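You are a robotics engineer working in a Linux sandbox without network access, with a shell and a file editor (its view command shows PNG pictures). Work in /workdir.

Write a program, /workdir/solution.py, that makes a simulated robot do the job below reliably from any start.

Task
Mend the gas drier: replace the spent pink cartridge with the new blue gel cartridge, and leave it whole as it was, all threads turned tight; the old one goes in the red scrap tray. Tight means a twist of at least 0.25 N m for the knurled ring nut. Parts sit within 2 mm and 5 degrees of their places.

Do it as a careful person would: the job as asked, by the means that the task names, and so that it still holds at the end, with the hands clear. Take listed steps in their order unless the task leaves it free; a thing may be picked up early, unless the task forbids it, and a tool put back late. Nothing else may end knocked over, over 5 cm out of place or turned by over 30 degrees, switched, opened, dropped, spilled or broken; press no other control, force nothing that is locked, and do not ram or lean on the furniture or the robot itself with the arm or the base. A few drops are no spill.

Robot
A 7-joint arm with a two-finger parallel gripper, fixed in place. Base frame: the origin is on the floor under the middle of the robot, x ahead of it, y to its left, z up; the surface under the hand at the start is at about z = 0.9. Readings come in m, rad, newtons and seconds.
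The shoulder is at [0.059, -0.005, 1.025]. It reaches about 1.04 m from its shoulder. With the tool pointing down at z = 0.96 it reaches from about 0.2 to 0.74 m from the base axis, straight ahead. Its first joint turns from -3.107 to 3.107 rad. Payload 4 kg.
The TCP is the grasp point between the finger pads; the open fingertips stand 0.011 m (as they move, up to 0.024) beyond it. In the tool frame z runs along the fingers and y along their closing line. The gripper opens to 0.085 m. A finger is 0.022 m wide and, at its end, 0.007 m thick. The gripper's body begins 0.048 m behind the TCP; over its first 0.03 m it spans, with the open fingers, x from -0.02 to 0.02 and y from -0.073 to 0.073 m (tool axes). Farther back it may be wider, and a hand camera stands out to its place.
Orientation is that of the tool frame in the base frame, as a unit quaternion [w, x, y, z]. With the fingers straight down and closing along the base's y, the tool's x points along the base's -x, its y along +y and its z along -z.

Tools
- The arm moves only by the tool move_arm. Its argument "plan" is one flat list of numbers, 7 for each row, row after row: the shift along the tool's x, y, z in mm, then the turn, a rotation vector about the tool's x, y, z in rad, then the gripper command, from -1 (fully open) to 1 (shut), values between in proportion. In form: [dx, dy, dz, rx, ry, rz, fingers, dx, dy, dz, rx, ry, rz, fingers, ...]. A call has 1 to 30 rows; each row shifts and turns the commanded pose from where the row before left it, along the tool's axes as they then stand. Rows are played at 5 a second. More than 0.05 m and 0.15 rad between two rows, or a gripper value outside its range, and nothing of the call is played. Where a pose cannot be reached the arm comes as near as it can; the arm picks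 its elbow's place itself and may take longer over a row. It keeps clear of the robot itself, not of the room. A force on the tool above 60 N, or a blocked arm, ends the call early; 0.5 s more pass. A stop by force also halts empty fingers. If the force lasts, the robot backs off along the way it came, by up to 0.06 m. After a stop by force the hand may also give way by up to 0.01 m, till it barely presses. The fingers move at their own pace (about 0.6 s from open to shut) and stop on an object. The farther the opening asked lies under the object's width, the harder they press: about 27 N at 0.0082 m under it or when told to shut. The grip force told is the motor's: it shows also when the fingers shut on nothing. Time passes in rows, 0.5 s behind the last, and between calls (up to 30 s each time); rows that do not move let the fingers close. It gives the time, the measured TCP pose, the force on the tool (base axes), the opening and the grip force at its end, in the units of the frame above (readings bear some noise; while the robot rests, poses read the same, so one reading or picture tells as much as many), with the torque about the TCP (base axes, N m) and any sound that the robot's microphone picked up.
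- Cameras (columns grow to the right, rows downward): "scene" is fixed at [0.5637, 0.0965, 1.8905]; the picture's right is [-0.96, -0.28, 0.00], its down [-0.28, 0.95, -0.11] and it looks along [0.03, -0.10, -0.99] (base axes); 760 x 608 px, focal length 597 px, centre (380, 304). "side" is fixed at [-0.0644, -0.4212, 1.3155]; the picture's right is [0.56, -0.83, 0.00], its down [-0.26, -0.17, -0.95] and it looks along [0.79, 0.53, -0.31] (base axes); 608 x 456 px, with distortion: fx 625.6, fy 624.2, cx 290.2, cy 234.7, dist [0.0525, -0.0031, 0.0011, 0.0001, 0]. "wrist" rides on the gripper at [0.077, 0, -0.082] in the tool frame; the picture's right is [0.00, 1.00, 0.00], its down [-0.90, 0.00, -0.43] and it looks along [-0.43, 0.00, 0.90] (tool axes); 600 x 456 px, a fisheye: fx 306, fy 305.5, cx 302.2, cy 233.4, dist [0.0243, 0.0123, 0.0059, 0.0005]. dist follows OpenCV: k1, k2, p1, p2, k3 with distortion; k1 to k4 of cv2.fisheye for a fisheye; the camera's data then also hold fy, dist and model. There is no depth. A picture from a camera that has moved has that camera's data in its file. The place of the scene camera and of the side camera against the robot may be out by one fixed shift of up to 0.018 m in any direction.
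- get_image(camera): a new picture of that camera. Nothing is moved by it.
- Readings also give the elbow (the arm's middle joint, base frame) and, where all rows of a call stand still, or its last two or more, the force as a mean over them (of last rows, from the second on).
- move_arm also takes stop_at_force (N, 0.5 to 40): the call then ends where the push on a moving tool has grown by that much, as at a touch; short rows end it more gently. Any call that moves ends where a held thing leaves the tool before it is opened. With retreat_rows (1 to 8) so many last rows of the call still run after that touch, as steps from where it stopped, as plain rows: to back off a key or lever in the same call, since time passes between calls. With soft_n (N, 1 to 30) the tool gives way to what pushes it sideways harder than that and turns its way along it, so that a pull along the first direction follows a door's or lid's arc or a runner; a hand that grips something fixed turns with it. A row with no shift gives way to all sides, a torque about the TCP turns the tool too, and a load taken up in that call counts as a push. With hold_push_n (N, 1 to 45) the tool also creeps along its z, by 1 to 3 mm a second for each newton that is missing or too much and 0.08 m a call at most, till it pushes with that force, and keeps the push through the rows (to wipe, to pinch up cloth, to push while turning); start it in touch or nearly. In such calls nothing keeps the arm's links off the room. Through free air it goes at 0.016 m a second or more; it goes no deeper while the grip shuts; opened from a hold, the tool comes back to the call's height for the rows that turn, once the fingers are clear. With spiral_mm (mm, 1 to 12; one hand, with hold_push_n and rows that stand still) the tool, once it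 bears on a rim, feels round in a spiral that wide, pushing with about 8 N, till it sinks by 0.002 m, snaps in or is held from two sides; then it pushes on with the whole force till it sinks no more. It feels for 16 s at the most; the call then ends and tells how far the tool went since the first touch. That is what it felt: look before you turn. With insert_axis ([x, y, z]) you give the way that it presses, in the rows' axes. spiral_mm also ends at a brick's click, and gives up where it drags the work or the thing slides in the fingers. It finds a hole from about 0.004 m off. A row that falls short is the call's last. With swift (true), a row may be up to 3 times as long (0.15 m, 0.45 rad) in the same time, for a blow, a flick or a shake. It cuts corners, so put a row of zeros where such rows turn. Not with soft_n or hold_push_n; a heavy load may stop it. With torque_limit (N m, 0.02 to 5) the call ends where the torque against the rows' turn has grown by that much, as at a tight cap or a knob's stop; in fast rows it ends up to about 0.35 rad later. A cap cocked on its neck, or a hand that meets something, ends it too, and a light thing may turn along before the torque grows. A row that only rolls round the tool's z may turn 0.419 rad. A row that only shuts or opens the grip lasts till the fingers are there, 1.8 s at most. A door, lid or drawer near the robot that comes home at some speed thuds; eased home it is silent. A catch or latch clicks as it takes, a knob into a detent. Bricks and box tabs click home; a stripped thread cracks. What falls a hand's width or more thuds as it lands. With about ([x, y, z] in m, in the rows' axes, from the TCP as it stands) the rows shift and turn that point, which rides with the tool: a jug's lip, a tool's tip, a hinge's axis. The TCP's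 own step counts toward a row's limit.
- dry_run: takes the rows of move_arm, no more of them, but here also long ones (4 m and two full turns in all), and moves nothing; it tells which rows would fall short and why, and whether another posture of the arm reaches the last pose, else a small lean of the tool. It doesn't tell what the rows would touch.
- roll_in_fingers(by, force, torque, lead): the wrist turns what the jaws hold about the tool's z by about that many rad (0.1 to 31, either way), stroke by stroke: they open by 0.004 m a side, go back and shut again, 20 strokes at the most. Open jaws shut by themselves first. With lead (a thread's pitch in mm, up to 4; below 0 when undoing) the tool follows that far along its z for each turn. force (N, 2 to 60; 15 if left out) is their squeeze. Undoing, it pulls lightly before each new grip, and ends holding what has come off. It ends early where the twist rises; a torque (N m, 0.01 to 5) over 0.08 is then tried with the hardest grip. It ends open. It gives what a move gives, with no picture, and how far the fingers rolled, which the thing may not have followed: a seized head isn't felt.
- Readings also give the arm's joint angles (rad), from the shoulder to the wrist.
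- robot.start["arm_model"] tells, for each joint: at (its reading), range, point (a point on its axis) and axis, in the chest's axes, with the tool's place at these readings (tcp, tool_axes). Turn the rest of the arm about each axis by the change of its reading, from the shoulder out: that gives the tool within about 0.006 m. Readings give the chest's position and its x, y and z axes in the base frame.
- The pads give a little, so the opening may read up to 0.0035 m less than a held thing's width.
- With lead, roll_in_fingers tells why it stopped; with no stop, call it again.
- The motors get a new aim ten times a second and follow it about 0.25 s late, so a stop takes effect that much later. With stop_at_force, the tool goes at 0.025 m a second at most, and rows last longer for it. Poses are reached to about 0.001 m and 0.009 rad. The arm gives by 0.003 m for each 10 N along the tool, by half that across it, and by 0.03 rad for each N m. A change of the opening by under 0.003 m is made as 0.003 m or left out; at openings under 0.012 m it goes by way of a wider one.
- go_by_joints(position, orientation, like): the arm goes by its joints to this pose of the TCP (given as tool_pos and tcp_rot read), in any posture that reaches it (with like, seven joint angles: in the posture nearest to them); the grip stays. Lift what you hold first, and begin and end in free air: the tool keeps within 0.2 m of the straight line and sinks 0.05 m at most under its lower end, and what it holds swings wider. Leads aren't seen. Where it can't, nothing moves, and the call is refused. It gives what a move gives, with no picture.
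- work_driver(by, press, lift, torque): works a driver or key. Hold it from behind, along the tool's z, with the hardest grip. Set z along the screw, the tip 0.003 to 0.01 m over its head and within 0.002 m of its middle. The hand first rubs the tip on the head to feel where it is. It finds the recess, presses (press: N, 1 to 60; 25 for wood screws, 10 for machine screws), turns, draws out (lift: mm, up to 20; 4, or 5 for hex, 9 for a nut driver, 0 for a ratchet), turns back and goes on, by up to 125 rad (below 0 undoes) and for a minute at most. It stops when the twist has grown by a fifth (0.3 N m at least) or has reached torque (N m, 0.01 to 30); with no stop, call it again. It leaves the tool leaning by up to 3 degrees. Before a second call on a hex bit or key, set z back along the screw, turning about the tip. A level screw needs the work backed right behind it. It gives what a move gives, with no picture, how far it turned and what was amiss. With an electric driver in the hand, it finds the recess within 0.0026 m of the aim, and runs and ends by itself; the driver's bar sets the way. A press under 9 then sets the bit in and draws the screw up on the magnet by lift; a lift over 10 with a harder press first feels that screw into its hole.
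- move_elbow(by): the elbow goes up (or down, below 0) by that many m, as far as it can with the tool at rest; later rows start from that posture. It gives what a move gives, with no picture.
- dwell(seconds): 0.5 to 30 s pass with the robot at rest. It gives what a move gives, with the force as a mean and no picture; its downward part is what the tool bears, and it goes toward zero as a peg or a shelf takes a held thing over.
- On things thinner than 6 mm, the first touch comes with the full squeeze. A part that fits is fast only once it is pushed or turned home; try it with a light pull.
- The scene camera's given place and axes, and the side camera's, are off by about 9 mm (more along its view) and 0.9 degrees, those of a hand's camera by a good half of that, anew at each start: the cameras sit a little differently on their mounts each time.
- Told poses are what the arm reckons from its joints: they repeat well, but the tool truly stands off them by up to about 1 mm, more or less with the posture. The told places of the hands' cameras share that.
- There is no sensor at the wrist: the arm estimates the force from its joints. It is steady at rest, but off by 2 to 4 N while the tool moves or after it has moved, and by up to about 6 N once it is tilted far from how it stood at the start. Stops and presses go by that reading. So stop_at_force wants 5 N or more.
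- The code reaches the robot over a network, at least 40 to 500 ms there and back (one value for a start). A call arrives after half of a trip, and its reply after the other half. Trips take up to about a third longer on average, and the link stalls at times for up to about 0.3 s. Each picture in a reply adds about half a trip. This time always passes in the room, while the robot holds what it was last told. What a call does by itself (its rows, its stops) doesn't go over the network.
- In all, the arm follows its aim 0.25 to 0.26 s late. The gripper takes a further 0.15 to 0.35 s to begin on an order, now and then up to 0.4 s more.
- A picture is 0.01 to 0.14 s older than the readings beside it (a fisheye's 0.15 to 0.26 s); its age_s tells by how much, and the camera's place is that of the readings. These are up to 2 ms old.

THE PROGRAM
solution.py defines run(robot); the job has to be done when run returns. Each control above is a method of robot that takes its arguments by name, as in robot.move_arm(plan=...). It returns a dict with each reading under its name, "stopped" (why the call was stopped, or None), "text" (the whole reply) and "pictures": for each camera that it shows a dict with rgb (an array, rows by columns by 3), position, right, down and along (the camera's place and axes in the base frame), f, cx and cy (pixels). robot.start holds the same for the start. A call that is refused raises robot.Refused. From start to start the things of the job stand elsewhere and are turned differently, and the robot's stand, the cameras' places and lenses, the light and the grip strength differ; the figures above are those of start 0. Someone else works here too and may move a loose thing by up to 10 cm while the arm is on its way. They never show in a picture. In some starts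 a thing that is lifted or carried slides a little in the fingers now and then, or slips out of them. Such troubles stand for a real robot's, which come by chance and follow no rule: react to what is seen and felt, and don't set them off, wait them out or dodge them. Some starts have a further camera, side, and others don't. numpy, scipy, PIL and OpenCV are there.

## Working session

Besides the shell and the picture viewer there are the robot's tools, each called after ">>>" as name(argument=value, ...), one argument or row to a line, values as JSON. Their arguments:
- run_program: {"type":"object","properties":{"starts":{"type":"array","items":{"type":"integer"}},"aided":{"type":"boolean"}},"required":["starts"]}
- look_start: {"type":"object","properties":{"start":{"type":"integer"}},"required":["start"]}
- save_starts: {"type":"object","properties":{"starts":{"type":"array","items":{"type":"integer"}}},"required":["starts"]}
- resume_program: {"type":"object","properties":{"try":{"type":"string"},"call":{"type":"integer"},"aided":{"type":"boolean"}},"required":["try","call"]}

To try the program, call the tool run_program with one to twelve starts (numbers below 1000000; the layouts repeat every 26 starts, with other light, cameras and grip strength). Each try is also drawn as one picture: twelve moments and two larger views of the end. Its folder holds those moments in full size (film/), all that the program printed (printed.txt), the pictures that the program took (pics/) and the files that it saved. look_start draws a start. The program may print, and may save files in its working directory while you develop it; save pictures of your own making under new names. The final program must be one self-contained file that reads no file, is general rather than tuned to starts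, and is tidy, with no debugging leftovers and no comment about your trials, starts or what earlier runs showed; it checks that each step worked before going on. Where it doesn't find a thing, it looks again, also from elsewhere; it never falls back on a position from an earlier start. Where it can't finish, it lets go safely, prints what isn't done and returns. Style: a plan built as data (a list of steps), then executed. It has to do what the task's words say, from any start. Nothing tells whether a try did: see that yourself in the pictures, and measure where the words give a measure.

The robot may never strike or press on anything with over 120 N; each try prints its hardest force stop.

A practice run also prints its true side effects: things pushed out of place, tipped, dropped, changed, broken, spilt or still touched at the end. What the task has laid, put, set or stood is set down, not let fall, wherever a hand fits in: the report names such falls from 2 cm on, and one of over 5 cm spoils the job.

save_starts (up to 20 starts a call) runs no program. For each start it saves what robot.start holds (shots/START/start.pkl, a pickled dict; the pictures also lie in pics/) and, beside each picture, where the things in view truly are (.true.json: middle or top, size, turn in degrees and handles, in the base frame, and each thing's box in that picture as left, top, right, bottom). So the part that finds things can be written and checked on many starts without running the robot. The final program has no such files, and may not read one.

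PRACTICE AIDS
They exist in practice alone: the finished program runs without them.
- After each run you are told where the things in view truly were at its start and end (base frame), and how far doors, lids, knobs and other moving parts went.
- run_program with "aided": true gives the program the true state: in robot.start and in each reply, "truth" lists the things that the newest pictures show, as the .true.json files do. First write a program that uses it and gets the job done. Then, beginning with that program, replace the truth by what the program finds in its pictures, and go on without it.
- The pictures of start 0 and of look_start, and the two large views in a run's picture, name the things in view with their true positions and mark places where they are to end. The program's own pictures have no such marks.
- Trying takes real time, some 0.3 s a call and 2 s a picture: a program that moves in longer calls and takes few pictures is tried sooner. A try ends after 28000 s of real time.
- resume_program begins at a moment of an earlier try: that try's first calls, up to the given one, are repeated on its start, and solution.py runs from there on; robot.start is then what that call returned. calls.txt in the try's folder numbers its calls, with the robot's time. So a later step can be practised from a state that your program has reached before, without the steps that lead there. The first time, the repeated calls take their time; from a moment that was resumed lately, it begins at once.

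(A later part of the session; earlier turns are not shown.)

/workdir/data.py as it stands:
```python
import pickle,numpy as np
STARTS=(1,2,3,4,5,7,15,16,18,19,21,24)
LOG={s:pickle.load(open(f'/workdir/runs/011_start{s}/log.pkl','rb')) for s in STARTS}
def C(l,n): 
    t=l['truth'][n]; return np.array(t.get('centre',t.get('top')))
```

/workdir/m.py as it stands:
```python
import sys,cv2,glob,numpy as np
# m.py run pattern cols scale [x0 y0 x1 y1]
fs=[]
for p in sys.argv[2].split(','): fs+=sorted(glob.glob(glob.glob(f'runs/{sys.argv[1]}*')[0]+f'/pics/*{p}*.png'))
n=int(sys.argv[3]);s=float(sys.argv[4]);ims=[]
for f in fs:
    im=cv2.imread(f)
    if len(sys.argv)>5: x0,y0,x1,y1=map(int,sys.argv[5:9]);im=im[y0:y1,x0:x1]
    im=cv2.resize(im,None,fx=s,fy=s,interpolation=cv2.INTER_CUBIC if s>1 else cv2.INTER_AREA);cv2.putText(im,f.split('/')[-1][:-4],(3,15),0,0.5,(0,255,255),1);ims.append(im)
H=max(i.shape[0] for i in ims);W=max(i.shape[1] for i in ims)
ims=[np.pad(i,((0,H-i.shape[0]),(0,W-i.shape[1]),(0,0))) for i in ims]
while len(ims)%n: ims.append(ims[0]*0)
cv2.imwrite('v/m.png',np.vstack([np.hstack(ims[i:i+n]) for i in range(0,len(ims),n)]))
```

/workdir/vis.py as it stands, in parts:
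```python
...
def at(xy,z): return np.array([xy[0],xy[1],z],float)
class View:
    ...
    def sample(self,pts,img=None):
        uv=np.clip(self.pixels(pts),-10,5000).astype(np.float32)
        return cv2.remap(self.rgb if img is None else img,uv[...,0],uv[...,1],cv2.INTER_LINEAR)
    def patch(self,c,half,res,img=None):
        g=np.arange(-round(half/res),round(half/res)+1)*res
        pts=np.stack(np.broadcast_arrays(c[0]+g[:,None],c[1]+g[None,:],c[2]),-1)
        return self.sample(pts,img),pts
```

View /workdir/v/a.png

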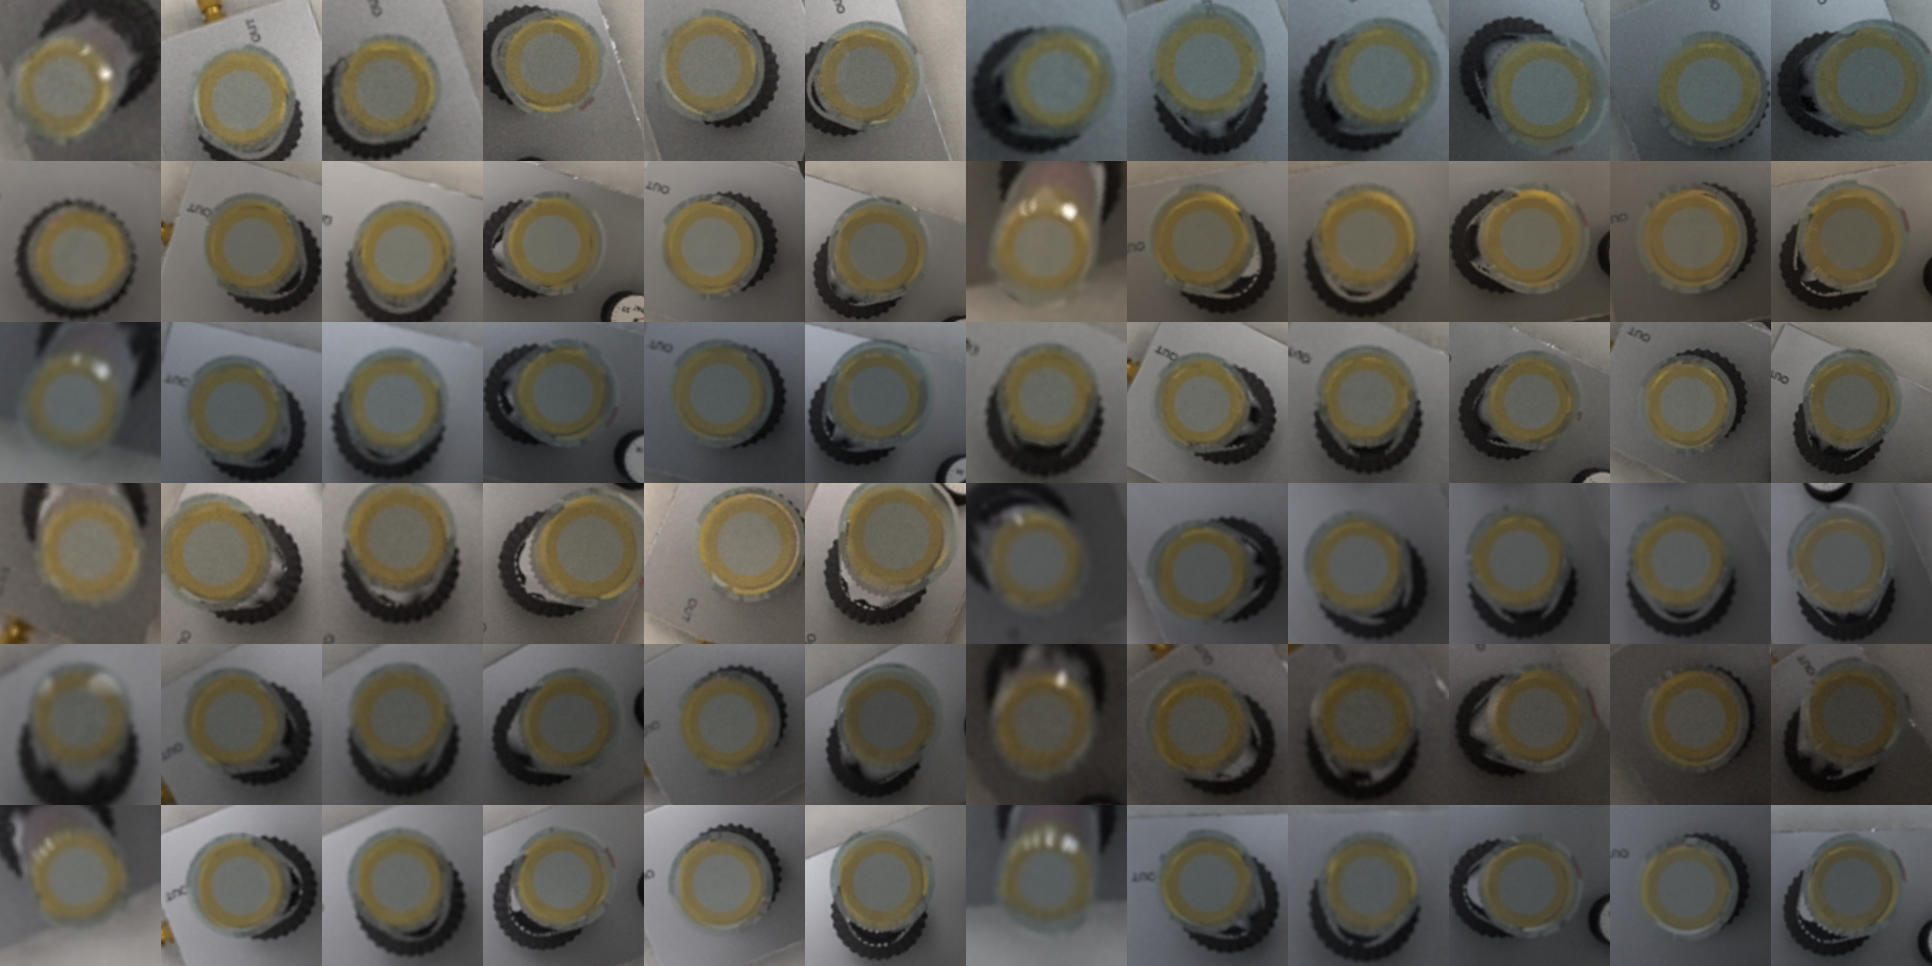

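```bash
cd /workdir; for r in 007 008 009; do ls runs/${r}_start0/pics/*.png | xargs -n1 basename | tr '\n' ' '; echo; done; python3 m.py 008 wrist 5 0.62
```

```text
161_wrist.png 173_side.png 174_wrist.png 177_side.png 179_side.png 180_wrist.png 184_wrist.png 186_wrist.png 197_side.png 198_wrist.png 
204_wrist.png 215_wrist.png 219_wrist.png 223_wrist.png 225_wrist.png 227_wrist.png 228_side.png 232_wrist.png 234_wrist.png 236_wrist.png 239_wrist.png 242_wrist.png 244_wrist.png 247_wrist.png 
250_wrist.png 252_wrist.png 254_wrist.png 258_wrist.png 261_wrist.png 264_wrist.png 266_wrist.png 268_wrist.png 271_wrist.png 274_wrist.png 275_side.png 278_wrist.png 280_wrist.png 283_wrist.png 371_side.png 
```

View /workdir/v/m.png

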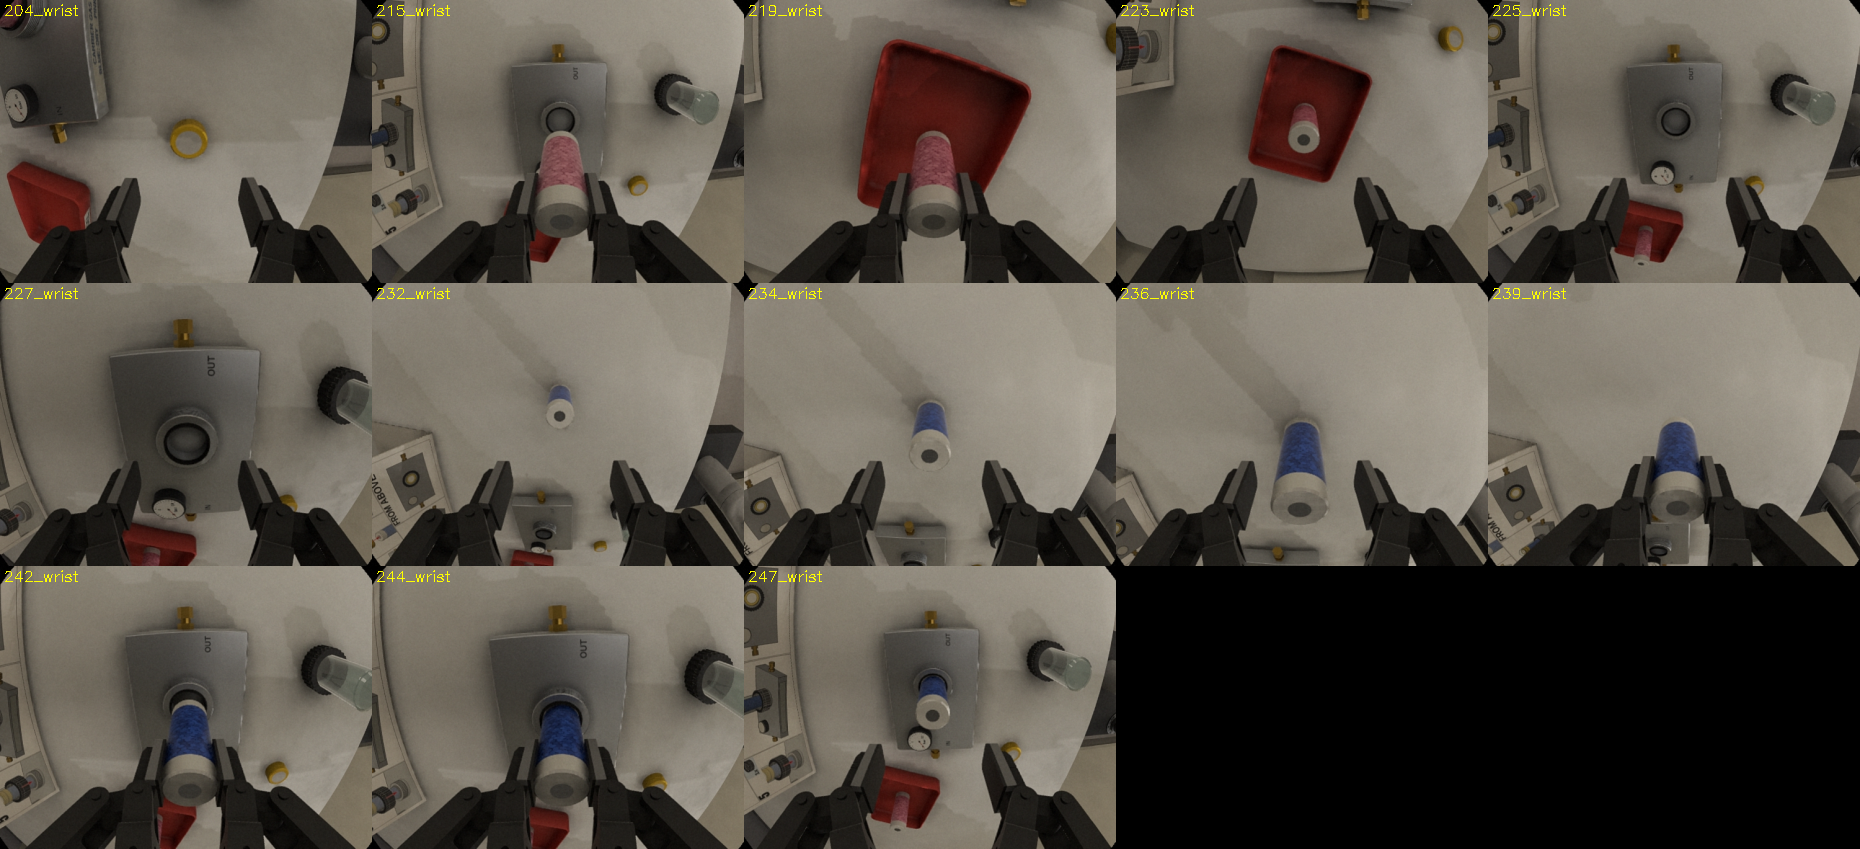

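```bash
cd /workdir; python3 m.py 009 wrist 5 0.62; cp v/m.png v/a.png; python3 m.py 007 wrist 3 1
```

```text
(no output)
```

View /workdir/v/a.png

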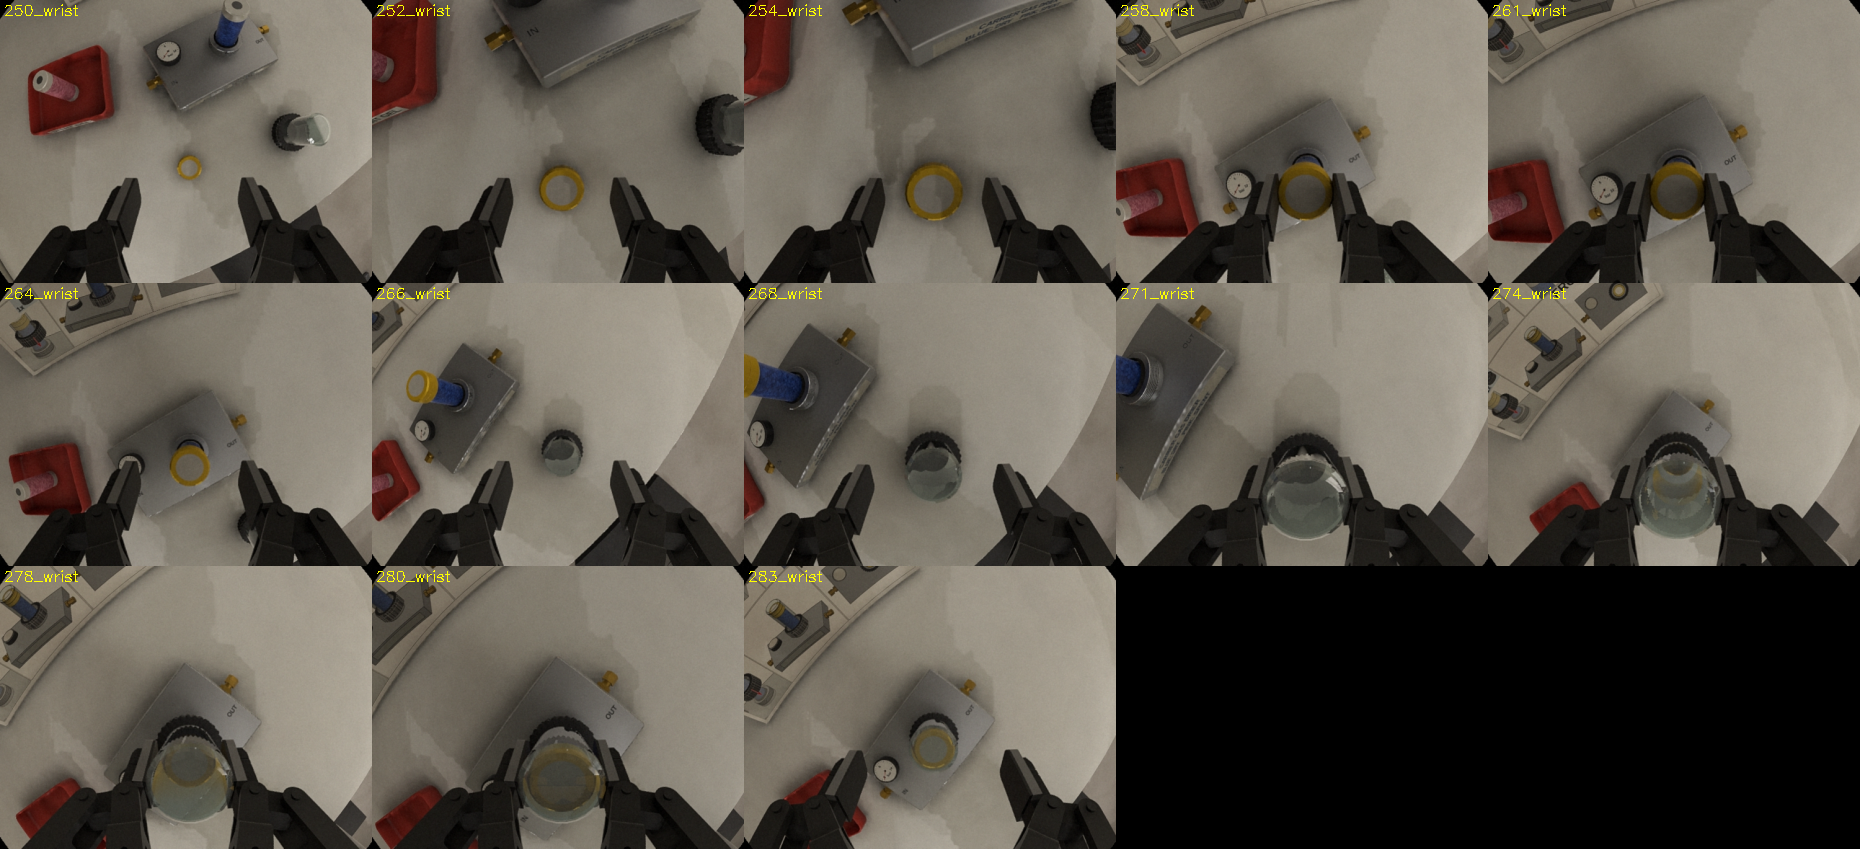

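View /workdir/v/m.png

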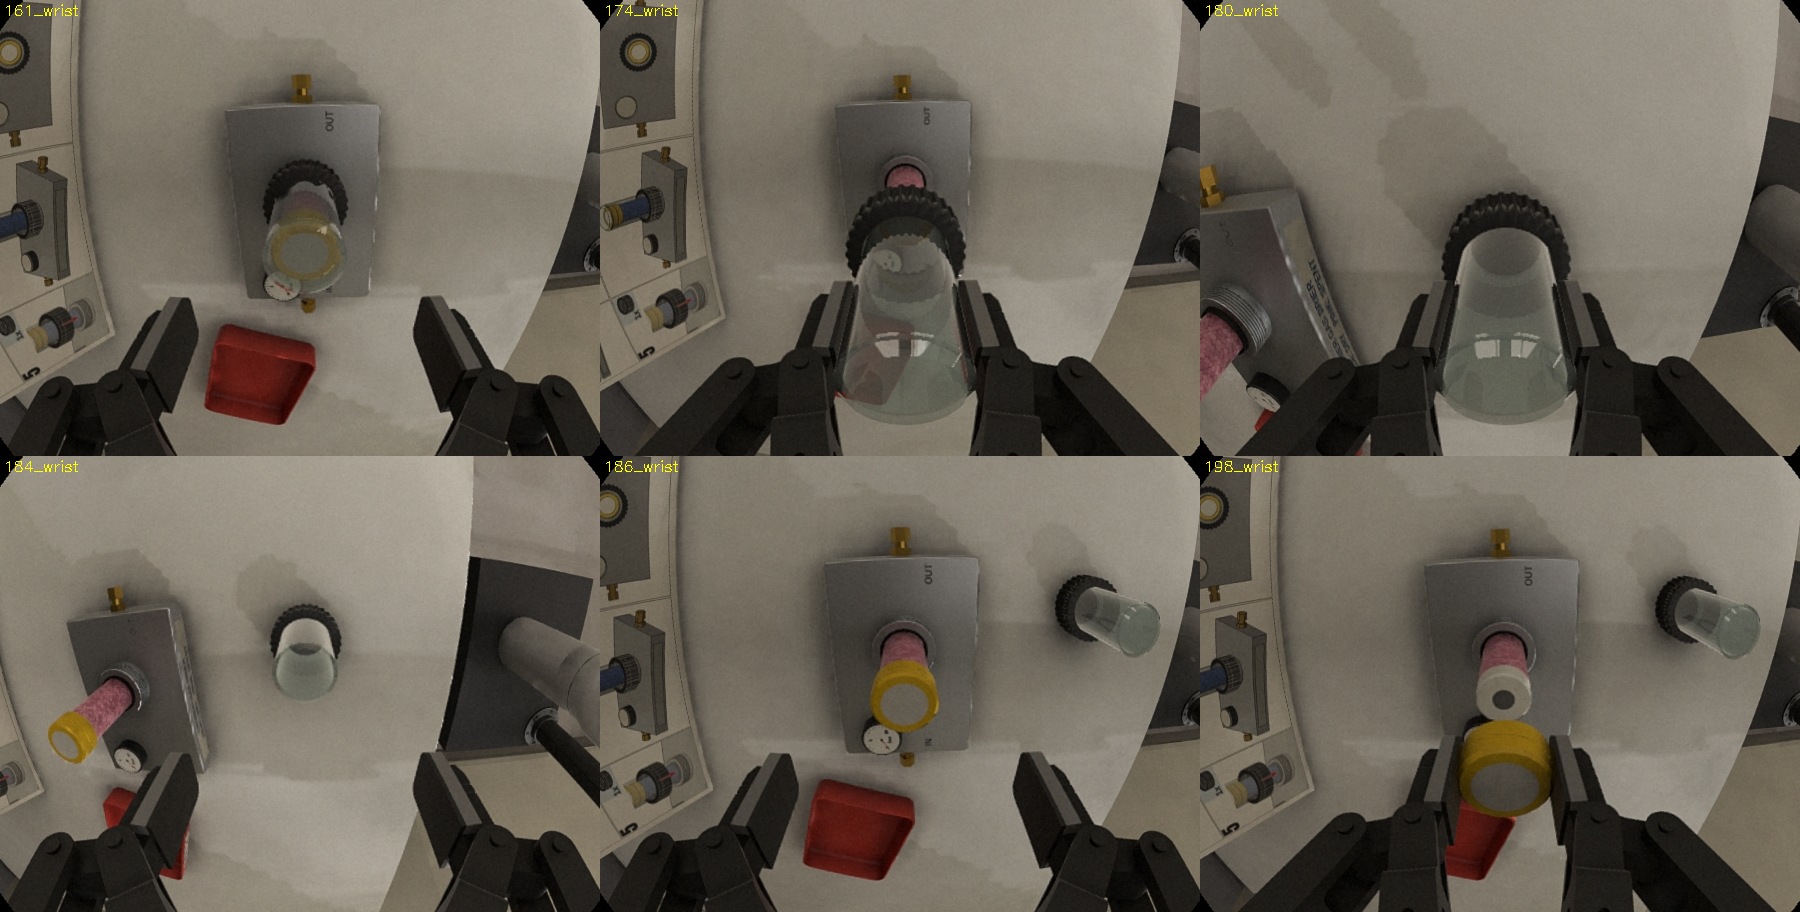

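```bash
cd /workdir; cat >> vis.py <<'E'

def tint(rgb,kind):
    r,g,b=np.moveaxis(np.log(rgb+6),-1,0)
    return {'yellow':(r+g)/2-b,'blue':b-(r+g)/2,'red':r-(g+b)/2,'light':(r+g+b)/3,'dark':-(r+g+b)/3}[kind].astype(np.float32)
def circle(view,guess,radius,kind,contrast,search,slack=0.12,res=0.0004):
    """Level circle whose tint rises outward."""
    rgb,pts=view.patch(guess,search+radius*(1+slack)+0.003,res)
    f=cv2.GaussianBlur(tint(rgb,kind),(0,0),0.0008/res)
    g=np.stack(np.gradient(f),-1)*0.002/res
    g/=np.linalg.norm(g,axis=-1,keepdims=True)+contrast/2
    n=int(radius*(1+slack)/res)+4
    u=np.moveaxis(np.mgrid[-n:n+1,-n:n+1],0,-1)*res; d=np.linalg.norm(u,axis=-1)
    best=(-1,)
    for r in radius*(1+np.arange(-slack,slack+1e-6,min(slack,0.04) or 1)):
        ring=np.exp(-0.5*((d-r)/0.0005)**2); ring/=ring.sum()
        score=sum(cv2.filter2D(g[...,i],-1,(ring*u[...,i]/(d+1e-9)).astype(np.float32)) for i in (0,1))
        score[np.linalg.norm(pts-guess,axis=-1)>search]=-1
        i=np.unravel_index(score.argmax(),score.shape)
        if score[i]>best[0]: best=(score[i],pts[i][:2],r)
    sc,c,r=best
    a=np.arange(90)*2*np.pi/90; ray=np.c_[np.cos(a),np.sin(a)]; t=np.arange(-25,26)*0.0001
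    for _ in range(2):
        xy=c+ray[:,None]*(r+t)[None,:,None]
        prof=tint(view.sample(np.dstack([xy,np.full(xy.shape[:2],guess[2])])),kind)
        prof=cv2.GaussianBlur(prof,(0,0),sigmaX=4,sigmaY=0.7)
        rise=prof[:,10:]-prof[:,:-10]
        k=rise[:,5:-5].argmax(1)+5; i=np.arange(90)
        ok=(rise[i,k]>contrast/3)&(k>5)&(k<35)
        if ok.sum()<10: return None
        e=xy[i,k+5][ok]
        fit=least_squares(lambda q:np.linalg.norm(e-q[:2],axis=1)-q[2],[*c,r],loss='cauchy',f_scale=0.0002,x_scale=1e-3)
        c,r=fit.x[:2],fit.x[2]
    return at(c,guess[2]),r,(abs(fit.fun)<0.0005).sum()/90,sc
E
cat > t3.py <<'E'
from vis import *
from data import *
import time
for s in STARTS[:6]:
    L=LOG[s]
    for l in L[:7]:
        if l['cam']!='wrist': continue
        v=View(l['pic']); c=C(l,'knurled ring nut'); b=l['truth']['gas drier base']
        t=time.time();o=circle(v,at(c,1.029),0.012,'yellow',0.15,0.016);t1=time.time()-t
        t=time.time();g=circle(v,at(c,0.945),0.015,'dark',0.8,0.11,res=0.0008);t2=time.time()-t
        y=np.radians(b['yaw']);R=np.array([[np.cos(y),np.sin(y)],[-np.sin(y),np.cos(y)]])
        print(s,l['tag'],(o[0]-c)[:2].round(4)*1e3,'r %.2f q %.2f sc %.2f'%(o[1]*1e3,o[2],o[3]),'|',*((R@(g[0]-c)[:2]*1e3,'r %.2f q %.2f sc %.2f'%(g[1]*1e3,g[2],g[3])) if g else ()),'t %.2f %.2f'%(t1,t2))
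E
python3 t3.py
```

```text
1 survey [ 2.8 -6.7] r 12.32 q 0.93 sc 0.71 | [-83.3963  27.6803] r 16.34 q 0.88 sc 0.61 t 0.04 0.11
1 calib [8.  0.1] r 12.25 q 1.00 sc 0.78 | [-89.9051  22.6283] r 16.20 q 1.00 sc 0.64 t 0.03 0.10
1 calib [ 3.5 -6.5] r 12.27 q 1.00 sc 0.77 | [-84.2141  27.9719] r 16.31 q 1.00 sc 0.64 t 0.03 0.10
1 calib [-6.8 -5.4] r 12.25 q 1.00 sc 0.78 | [-75.1173  24.7862] r 16.33 q 0.76 sc 0.51 t 0.03 0.10
1 calib [-5.8 -5.8] r 12.54 q 1.00 sc 0.76 | [-77.5304  24.7273] r 16.55 q 1.00 sc 0.67 t 0.03 0.10
1 calib [-1.4 -7.8] r 12.24 q 1.00 sc 0.77 | [-79.7208  28.2565] r 16.23 q 1.00 sc 0.65 t 0.03 0.10
2 survey [ 5.9 -0.4] r 12.12 q 1.00 sc 0.76 | [-82.5363  28.954 ] r 16.32 q 0.86 sc 0.61 t 0.03 0.10
2 calib [2.2 4.4] r 11.76 q 1.00 sc 0.80 | [-85.6906  22.0349] r 15.89 q 1.00 sc 0.66 t 0.03 0.10
2 calib [5.2 0.5] r 11.88 q 1.00 sc 0.80 | [-83.133   27.5294] r 16.06 q 1.00 sc 0.64 t 0.03 0.10
2 calib [ 1.  -4.7] r 11.67 q 1.00 sc 0.81 | [-74.9399  25.3616] r 15.71 q 1.00 sc 0.66 t 0.03 0.10
2 calib [ 2.1 -5.4] r 11.89 q 1.00 sc 0.80 | [-75.6403  26.5926] r 15.87 q 0.83 sc 0.62 t 0.03 0.10
2 calib [ 3.9 -2.9] r 11.57 q 1.00 sc 0.79 | [-78.6202  27.2641] r 15.76 q 0.60 sc 0.40 t 0.03 0.10
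3 survey [ 0.4 -3.1] r 12.21 q 1.00 sc 0.69 | [-80.0512  22.5333] r 16.71 q 0.61 sc 0.56 t 0.03 0.10
3 calib [ 3.6 -2.3] r 12.22 q 1.00 sc 0.78 | [-81.2902  25.4061] r 16.35 q 1.00 sc 0.61 t 0.03 0.11
3 calib [ 0.4 -3.2] r 12.24 q 1.00 sc 0.77 | [-79.7113  23.52  ] r 16.48 q 1.00 sc 0.58 t 0.03 0.10
3 calib [-3.7 -0.2] r 12.13 q 1.00 sc 0.79 | [-80.3333  19.0746] r 16.33 q 1.00 sc 0.62 t 0.03 0.10
3 calib [-3.5 -1.6] r 12.19 q 1.00 sc 0.78 | [-80.0954  19.2983] r 16.36 q 0.58 sc 0.48 t 0.03 0.10
3 calib [-2.5 -2.8] r 12.12 q 1.00 sc 0.78 | [-78.9291  20.8389] r 16.24 q 0.50 sc 0.37 t 0.03 0.10
4 survey [-5.7  3.5] r 12.72 q 0.98 sc 0.72 | [-92.6253  22.9378] r 16.87 q 0.96 sc 0.56 t 0.03 0.10
4 calib [ -4.  -10.3] r 13.18 q 1.00 sc 0.80 | [-85.2368  12.7957] r 17.08 q 1.00 sc 0.56 t 0.03 0.10
4 calib [-10.4  -1.1] r 12.98 q 1.00 sc 0.77 | [-94.4585  17.6987] r 17.03 q 0.83 sc 0.56 t 0.03 0.10
4 calib [-5.7 10.7] r 13.41 q 1.00 sc 0.79 | [-96.0159  30.3642] r 17.27 q 1.00 sc 0.60 t 0.03 0.11
4 calib [-7.8 10. ] r 12.88 q 1.00 sc 0.77 | [-48.5549  24.7887] r 27.78 q 0.14 sc 0.21 t 0.03 0.10
4 calib [-11.1   4.5] r 13.52 q 1.00 sc 0.78 | [-98.5018  23.1597] r 17.33 q 1.00 sc 0.58 t 0.03 0.10
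5 survey [-2.6 -0.2] r 12.27 q 0.86 sc 0.66 | [-80.106   19.8515] r 15.14 q 0.34 sc 0.44 t 0.03 0.10
5 calib [-1.1 -2.8] r 12.02 q 1.00 sc 0.78 | [-78.2223  19.3562] r 15.96 q 1.00 sc 0.56 t 0.03 0.10
5 calib [-2.7 -0.5] r 12.14 q 1.00 sc 0.76 | [-80.7305  18.7606] r 15.98 q 0.71 sc 0.54 t 0.03 0.11
5 calib [-0.7  2.2] r 11.99 q 1.00 sc 0.79 | [-83.0895  21.43  ] r 16.16 q 0.97 sc 0.59 t 0.03 0.11
5 calib [-0.7  1.4] r 11.92 q 1.00 sc 0.78 | [-81.4443  21.0658] r 15.58 q 0.36 sc 0.29 t 0.03 0.10
5 calib [-1.8  1.1] r 11.90 q 1.00 sc 0.76 | [-82.072   20.0131] r 16.00 q 0.92 sc 0.60 t 0.03 0.10
7 survey [-3.5 -1.2] r 12.07 q 1.00 sc 0.72 | [-81.7414  18.9677] r 16.62 q 0.83 sc 0.58 t 0.03 0.10
7 calib [ 0.2 -0.2] r 11.88 q 1.00 sc 0.78 | [-80.0734  21.7504] r 15.96 q 1.00 sc 0.64 t 0.03 0.10
7 calib [-1.3 -0.6] r 11.99 q 1.00 sc 0.78 | [-81.0681  21.074 ] r 16.09 q 0.99 sc 0.61 t 0.03 0.10
7 calib [-2.2 -0.5] r 11.79 q 1.00 sc 0.79 | [-80.8075  20.9621] r 15.97 q 1.00 sc 0.64 t 0.03 0.10
7 calib [-0.8 -1.1] r 11.80 q 1.00 sc 0.77 | [-80.0311  21.8733] r 15.97 q 0.86 sc 0.63 t 0.03 0.10
7 calib [-1.4 -1.3] r 11.73 q 1.00 sc 0.78 | [-80.1141  20.9005] r 15.92 q 0.51 sc 0.34 t 0.03 0.10
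```

```bash
cd /workdir; cat > t4.py <<'E'
from vis import *
from data import *
import pickle,os,sys
if not os.path.exists('obs.pkl'):
    O={}
    for s in STARTS:
        O[s]=[]
        for j,l in enumerate(LOG[s]):
            if l['cam']!='wrist': continue
            v=View(l['pic']); c=C(l,'knurled ring nut'); b=l['truth']['gas drier base']
            if l['tag'] in('survey','calib'):
                for n,o in (('cap',circle(v,at(c,1.029),0.012,'yellow',0.15,0.016)),('dial',circle(v,at(c,0.945),0.016,'dark',0.8,0.11,res=0.0008))):
                    if o and o[2]>0.65: O[s].append((j,n,o))
            if l['tag']=='blue':
                o=circle(v,at(C(l,'blue gel cartridge'),0.985),0.006,'light',0.6,0.015)
                if o and o[2]>0.65: O[s].append((j,'dot',o))
    pickle.dump(O,open('obs.pkl','wb'))
O=pickle.load(open('obs.pkl','rb'))
RAD=dict(cap=0.012,dial=0.016,dot=0.006)
def remap(l,o,mount,z):
    v0,v=View.__new__(View),None
    pic=l['pic'];told=np.array([pic['right'],pic['down'],pic['along']]).T
    ray=told.T@(o[0]-pic['position'])
    pos=pic['position']+told@mount[:3]; d=told@Rotation.from_rotvec(mount[3:]).apply(ray)
    k=(z-pos[2])/d[2]
    return (pos+k*d)[:2],o[1]*k
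def calib(s,use,freez=False):
    obs=[x for x in O[s] if x[1]!='dot' and x[0] in use]
    def res(q):
        r=[q[:3]/0.005,q[3:6]/0.01,[q[10]/(0.003 if freez else 1e-5)],[q[11]/0.003]]
        for j,n,o in obs:
            xy,rad=remap(LOG[s][j],o,q[:6],o[0][2]+q[10]+(q[11] if n=='dial' else 0))
            sg=0.0004*(2 if j==0 else 1)
            r+= [(xy-(q[6:8] if n=='cap' else q[8:10]))/sg,[(rad-RAD[n])/0.0001/(3 if j==0 else 1)]]
        return np.concatenate(r)
    q0=np.r_[np.zeros(6),[x for x in obs if x[1]=='cap'][0][2][0][:2],[x for x in obs if x[1]=='dial'][0][2][0][:2],0,0]
    f=least_squares(res,q0,x_scale=1e-3)
    return f.x,np.sqrt(np.mean(f.fun[8:]**2))
if __name__=='__main__':
  for use,fz in (((0,2,3,4,5,6),True),((0,2,3,4,5,6),False),((0,2,3,4),False),((2,4,5),False),((0,3,4,5),False)):
    print(use,fz);E=[];N=[]
    for s in STARTS:
        q,rms=calib(s,use,fz); c=C(LOG[s][3],'knurled ring nut')
        e=[(remap(LOG[s][j],o,q[:6],0.985+q[10]),j) for j,n,o in O[s] if n=='dot' and j<10]
        eb=[(x[0]-C(LOG[s][j],'blue gel cartridge')[:2])*1e3 for x,j in e]
        E+=eb[-1:];N.append((q[6:8]-c[:2])*1e3)
        if len(use)==6: print(s,(q[:3]*1e3).round(1),np.degrees(q[3:6]).round(2),'nut',N[-1].round(1),'dz',(q[10:]*1e3).round(1),'rms %.2f'%rms,'blue',np.round(eb,1).tolist(),np.round([x[1]*1e3 for x,j in e],2))
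    print(' nut rms',np.sqrt(np.mean(np.square(N),0)),'max',np.linalg.norm(N,axis=1).max(),'blue',np.sqrt(np.mean(np.square(E),0)),np.linalg.norm(E,axis=1).max())
E
python3 t4.py
```

```text
(0, 2, 3, 4, 5, 6) True
1 [-3.4  9.7  2.4] [0.27 0.41 0.39] nut [-0.7  0.9] dz [0.8 0.3] rms 0.43 blue [[0.3, 0.3], [-0.2, 0.3], [-0.0, 0.5]] [5.69 5.77 5.79]
2 [-0.8  2.7 -4.4] [-0.56  0.65  0.05] nut [-0.5 -0. ] dz [0.8 0.7] rms 0.55 blue [[-0.7, -0.2], [-0.5, 0.0], [-0.5, 0.1]] [5.64 5.7  5.73]
3 [-5.6  1.1  0.6] [-0.19  0.57 -0.1 ] nut [0.3 0.4] dz [1.7 2.7] rms 0.65 blue [[0.3, 0.8], [0.4, 0.4], [0.4, 0.4]] [5.53 5.64 5.69]
4 [-2.  -4.9 13.4] [0.75 0.14 0.46] nut [0.  0.4] dz [1.8 0.2] rms 0.52 blue [[-0.1, 0.3], [0.1, 0.4], [0.4, 0.5]] [5.67 5.78 5.81]
5 [ 1.1 -2.3 -1. ] [ 0.11 -0.26  0.  ] nut [ 0.2 -0.3] dz [1.  0.5] rms 0.49 blue [[0.5, 0.2], [0.9, 0.1], [1.1, 0.3]] [5.51 5.58 5.66]
7 [-2.4 -0.  -4.1] [ 0.19  0.41 -0.21] nut [-1.1  0.2] dz [1.6 1. ] rms 0.76 blue [[-0.3, 0.3], [-0.0, -0.3], [-0.1, -0.4]] [5.61 5.71 5.72]
15 [-1.2 -3.1 15.6] [-0.28  0.54  0.21] nut [0.5 0.2] dz [1.6 0.7] rms 0.52 blue [[0.4, -0.4], [0.1, -0.5], [0.3, -0.7]] [5.71 5.72 5.77]
16 [-0.9  0.3  5.4] [-0.    0.12  0.25] nut [-0.1 -0.5] dz [ 0.1 -0.1] rms 0.64 blue [[-0.9, 0.1], [-1.1, 0.1], [-0.9, 0.6]] [5.59 5.73 5.79]
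18 [ -0.7  -3.4 -12. ] [0.21 0.12 0.35] nut [ 0.8 -0.3] dz [ 0.9 -0.1] rms 0.37 blue [[-0.1, -0.1], [0.2, -0.1], [0.2, 0.1]] [5.65 5.76 5.78]
19 [-2.8  0.1  1.3] [ 0.29 -0.15  0.31] nut [-0.1 -0.5] dz [0.9 1.2] rms 0.77 blue [[0.3, -0.5], [0.1, -0.4], [0.2, -0.5]] [5.41 5.54 5.61]
21 [-2.5 -3.5  2.6] [-0.52  0.04 -0.09] nut [0.4 0.5] dz [2.2 3. ] rms 0.74 blue [[1.3, 1.3], [1.5, 1.3], [1.7, 1.2]] [5.38 5.58 5.59]
24 [ 1.5 -0.2 -4.1] [-0.05 -0.14 -0.04] nut [-0.6 -0.4] dz [0.5 0.1] rms 0.90 blue [[0.5, 0.5], [0.1, 0.4], [0.0, 0.6]] [5.53 5.62 5.68]
 nut rms [0.5512 0.4257] max 1.1393857004027352 blue [0.6851 0.5642] 2.080671592101147
(0, 2, 3, 4, 5, 6) False
1 [-3.3  9.7  3. ] [0.27 0.39 0.42] nut [-0.7  0.8] dz [0.  0.6] rms 0.46 blue [[0.2, 0.3], [-0.3, 0.3], [-0.1, 0.6]] [5.69 5.78 5.79]
2 [-0.7  2.8 -3.8] [-0.57  0.65  0.08] nut [-0.5 -0.1] dz [0. 1.] rms 0.58 blue [[-0.8, -0.2], [-0.6, -0.0], [-0.6, 0.0]] [5.64 5.71 5.74]
3 [-5.4  1.2  2.1] [-0.17  0.55 -0.07] nut [0.2 0.2] dz [0.  2.9] rms 0.74 blue [[0.2, 0.8], [0.2, 0.4], [0.2, 0.4]] [5.54 5.65 5.7 ]
4 [-1.8 -4.8 15. ] [0.76 0.12 0.5 ] nut [-0.   0.3] dz [0.  0.4] rms 0.56 blue [[-0.2, 0.3], [-0.0, 0.4], [0.2, 0.4]] [5.68 5.78 5.81]
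5 [ 1.1 -2.2 -0.1] [ 0.13 -0.27 -0.02] nut [ 0.2 -0.4] dz [0.  0.6] rms 0.53 blue [[0.5, 0.2], [0.8, 0.0], [1.0, 0.2]] [5.52 5.59 5.67]
7 [-2.2 -0.  -2.9] [ 0.18  0.38 -0.17] nut [-1.1  0. ] dz [0.  1.5] rms 0.84 blue [[-0.4, 0.1], [-0.2, -0.4], [-0.2, -0.6]] [5.62 5.72 5.73]
15 [-1.  -3.2 16.8] [-0.3   0.53  0.24] nut [0.4 0.2] dz [0.  1.2] rms 0.58 blue [[0.3, -0.3], [-0.0, -0.5], [0.1, -0.6]] [5.72 5.74 5.78]
16 [-0.9  0.3  5.6] [0.   0.12 0.25] nut [-0.1 -0.5] dz [ 0.  -0.1] rms 0.63 blue [[-0.9, 0.1], [-1.1, 0.1], [-0.9, 0.6]] [5.59 5.73 5.79]
18 [ -0.6  -3.4 -11.4] [0.2  0.12 0.37] nut [ 0.8 -0.4] dz [0.  0.2] rms 0.44 blue [[-0.2, -0.1], [0.1, -0.2], [0.1, -0.0]] [5.66 5.77 5.79]
19 [-2.8  0.1  2.2] [ 0.29 -0.15  0.31] nut [-0.1 -0.5] dz [0.  1.2] rms 0.77 blue [[0.3, -0.5], [0.1, -0.4], [0.2, -0.5]] [5.41 5.54 5.61]
21 [-2.2 -3.4  4.5] [-0.51  0.   -0.03] nut [0.4 0.3] dz [0.  3.3] rms 0.84 blue [[1.2, 1.2], [1.3, 1.3], [1.5, 1.2]] [5.39 5.59 5.6 ]
24 [ 1.5 -0.2 -3.7] [-0.05 -0.15 -0.03] nut [-0.6 -0.4] dz [0.  0.2] rms 0.91 blue [[0.4, 0.5], [0.1, 0.4], [-0.0, 0.6]] [5.53 5.62 5.68]
 nut rms [0.5425 0.3986] max 1.1110497388355867 blue [0.6283 0.5625] 1.9103148379475818
(0, 2, 3, 4) False
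 nut rms [0.5727 0.4151] max 1.1984102050744299 blue [0.7465 0.6193] 2.2164739288810655
(2, 4, 5) False
 nut rms [0.5175 0.4019] max 0.9753870620926216 blue [0.697 0.498] 1.9879965588816442
(0, 3, 4, 5) False
 nut rms [0.6371 0.5763] max 1.5584090683083092 blue [0.6024 0.6974] 1.501796508406556
```

```bash
cd /workdir; grep -h "HELD\|^grip" runs/011_start15/printed.txt runs/011_start21/printed.txt | cut -c1-100; python3 - <<'E'
from vis import *
from data import *
ims=[]
for s in (15,21,4,18):
    ims.append(np.hstack([l['pic']['rgb'][200:,180:430] for l in LOG[s] if l['tag']=='held'][:3]))
cv2.imwrite('v/a.png',np.vstack([np.hstack(ims[:2]),np.hstack(ims[2:])])[:,:,::-1])
E
```

```text
grip 0.03 44.6
HELD grip [  1.   0. -27.] 0 0.03
HELD lift [  1.   0. -33.] 0 0.0296
HELD lift [  0.  -0. -32.] 0 0.0296
HELD carry [  0.  -0. -33.] 0 0.0296
HELD carry [  0.  -0. -32.] 0 0.0296
HELD lower [  0.  -0. -33.] 0 0.0296
HELD set [ -0.   0. -33.] 0 0.0296
grip 0.0296 44.9
HELD grip [  1.   0. -27.] 0 0.0296
HELD lift [  1.  -0. -27.] 1 0.0296
HELD lift [ -0.  -1. -27.] 1 0.0296
HELD carry [  1.   0. -27.] 0 0.0296
HELD carry [  0.  -0. -27.] 0 0.0296
HELD lower [  1.  -1. -27.] 1 0.0296
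HELD set [  0.   0. -27.] 1 0.0296
grip 0.03 37.2
HELD grip [ -1.  -2. -25.] 0 0.03
HELD lift [ -1.  -2. -57.] 0 0.0292
HELD lift [ -1.  -2. -57.] 0 0.0292
HELD carry [ 18.  -5. -57.] 28 0.0296
HELD carry [ 15. -12. -56.] 28 0.0296
HELD lower [ 15. -11. -56.] 29 0.0296
HELD set [ 16. -12. -55.] 31 0.0292
```

View /workdir/v/a.png

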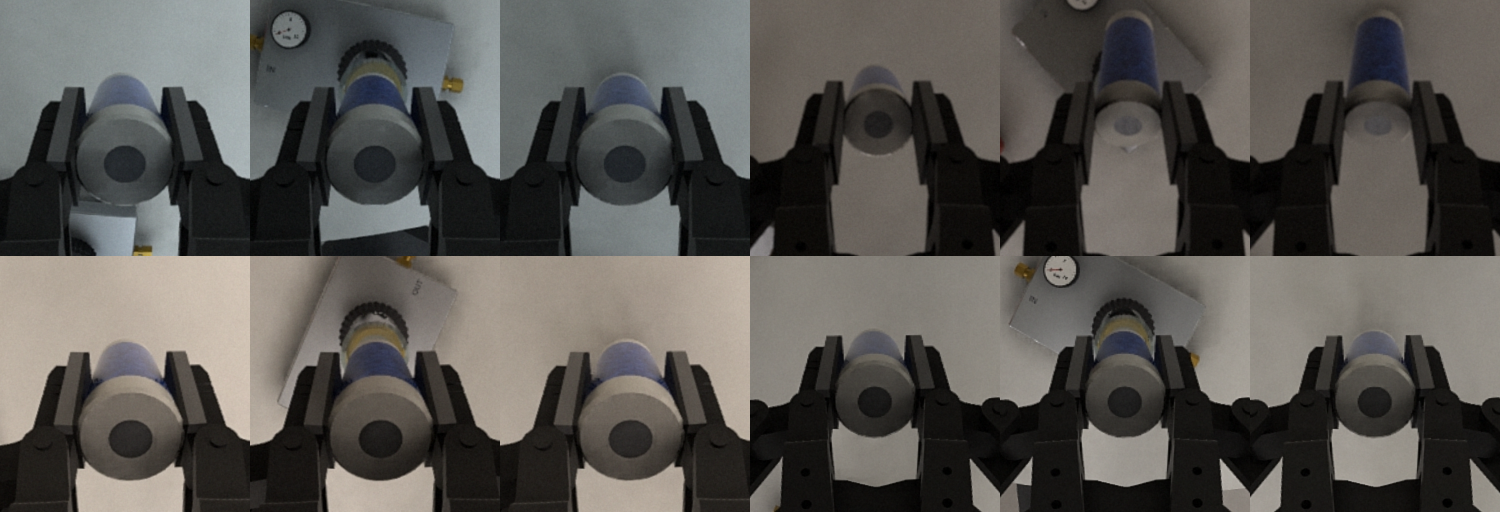

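```bash
cd /workdir; python3 - <<'E'
import pickle,cv2,numpy as np,json
from vis import *
ims=[]
for s in range(26):
    S=pickle.load(open(f'shots/{s}/start.pkl','rb'))
    T={t['name']:np.array(t.get('centre',t.get('top'))) for f in ('scene','wrist','side') if f in S['pictures'] for t in json.load(open(f'shots/{s}/pics/000_{f}.true.json'))['things']}
    v=View(S['pictures']['scene']); n=T.get('knurled ring nut',T.get('gas drier base'))
    az=np.arctan2(n[1],n[0]-0.06); u=np.array([np.cos(az),np.sin(az)]); w=np.array([u[1],-u[0]])
    res=0.003; G=np.mgrid[0:250,0:300]
    xy=np.array([0.06,0])+(0.95-G[0]*res)[...,None]*u+((G[1]-150)*res)[...,None]*w
    im=v.sample(np.dstack([xy,np.full(G[0].shape,0.9)])); im=np.clip(im*150/np.median(im),0,255).astype(np.uint8)
    px=lambda p:(int(150+(p[:2]-[0.06,0])@w/res),int((0.95-(p[:2]-[0.06,0])@u)/res))
    for k,c in (('blue gel cartridge',(0,0,255)),('scrap',(255,255,0))):
        if k in T: cv2.line(im,px(n),px(T[k]),c,1); cv2.circle(im,px(T[k]),25,c,1)
    cv2.circle(im,px(n),25,(0,255,0),1); cv2.putText(im,str(s),(3,15),0,0.5,(0,255,255),1)
    ims.append(im)
ims+=[ims[0]*0]*4
cv2.imwrite('v/a.png',np.vstack([np.hstack(ims[i:i+6]) for i in range(0,30,6)])[:,:,::-1])
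E
```

```text
(no output)
```

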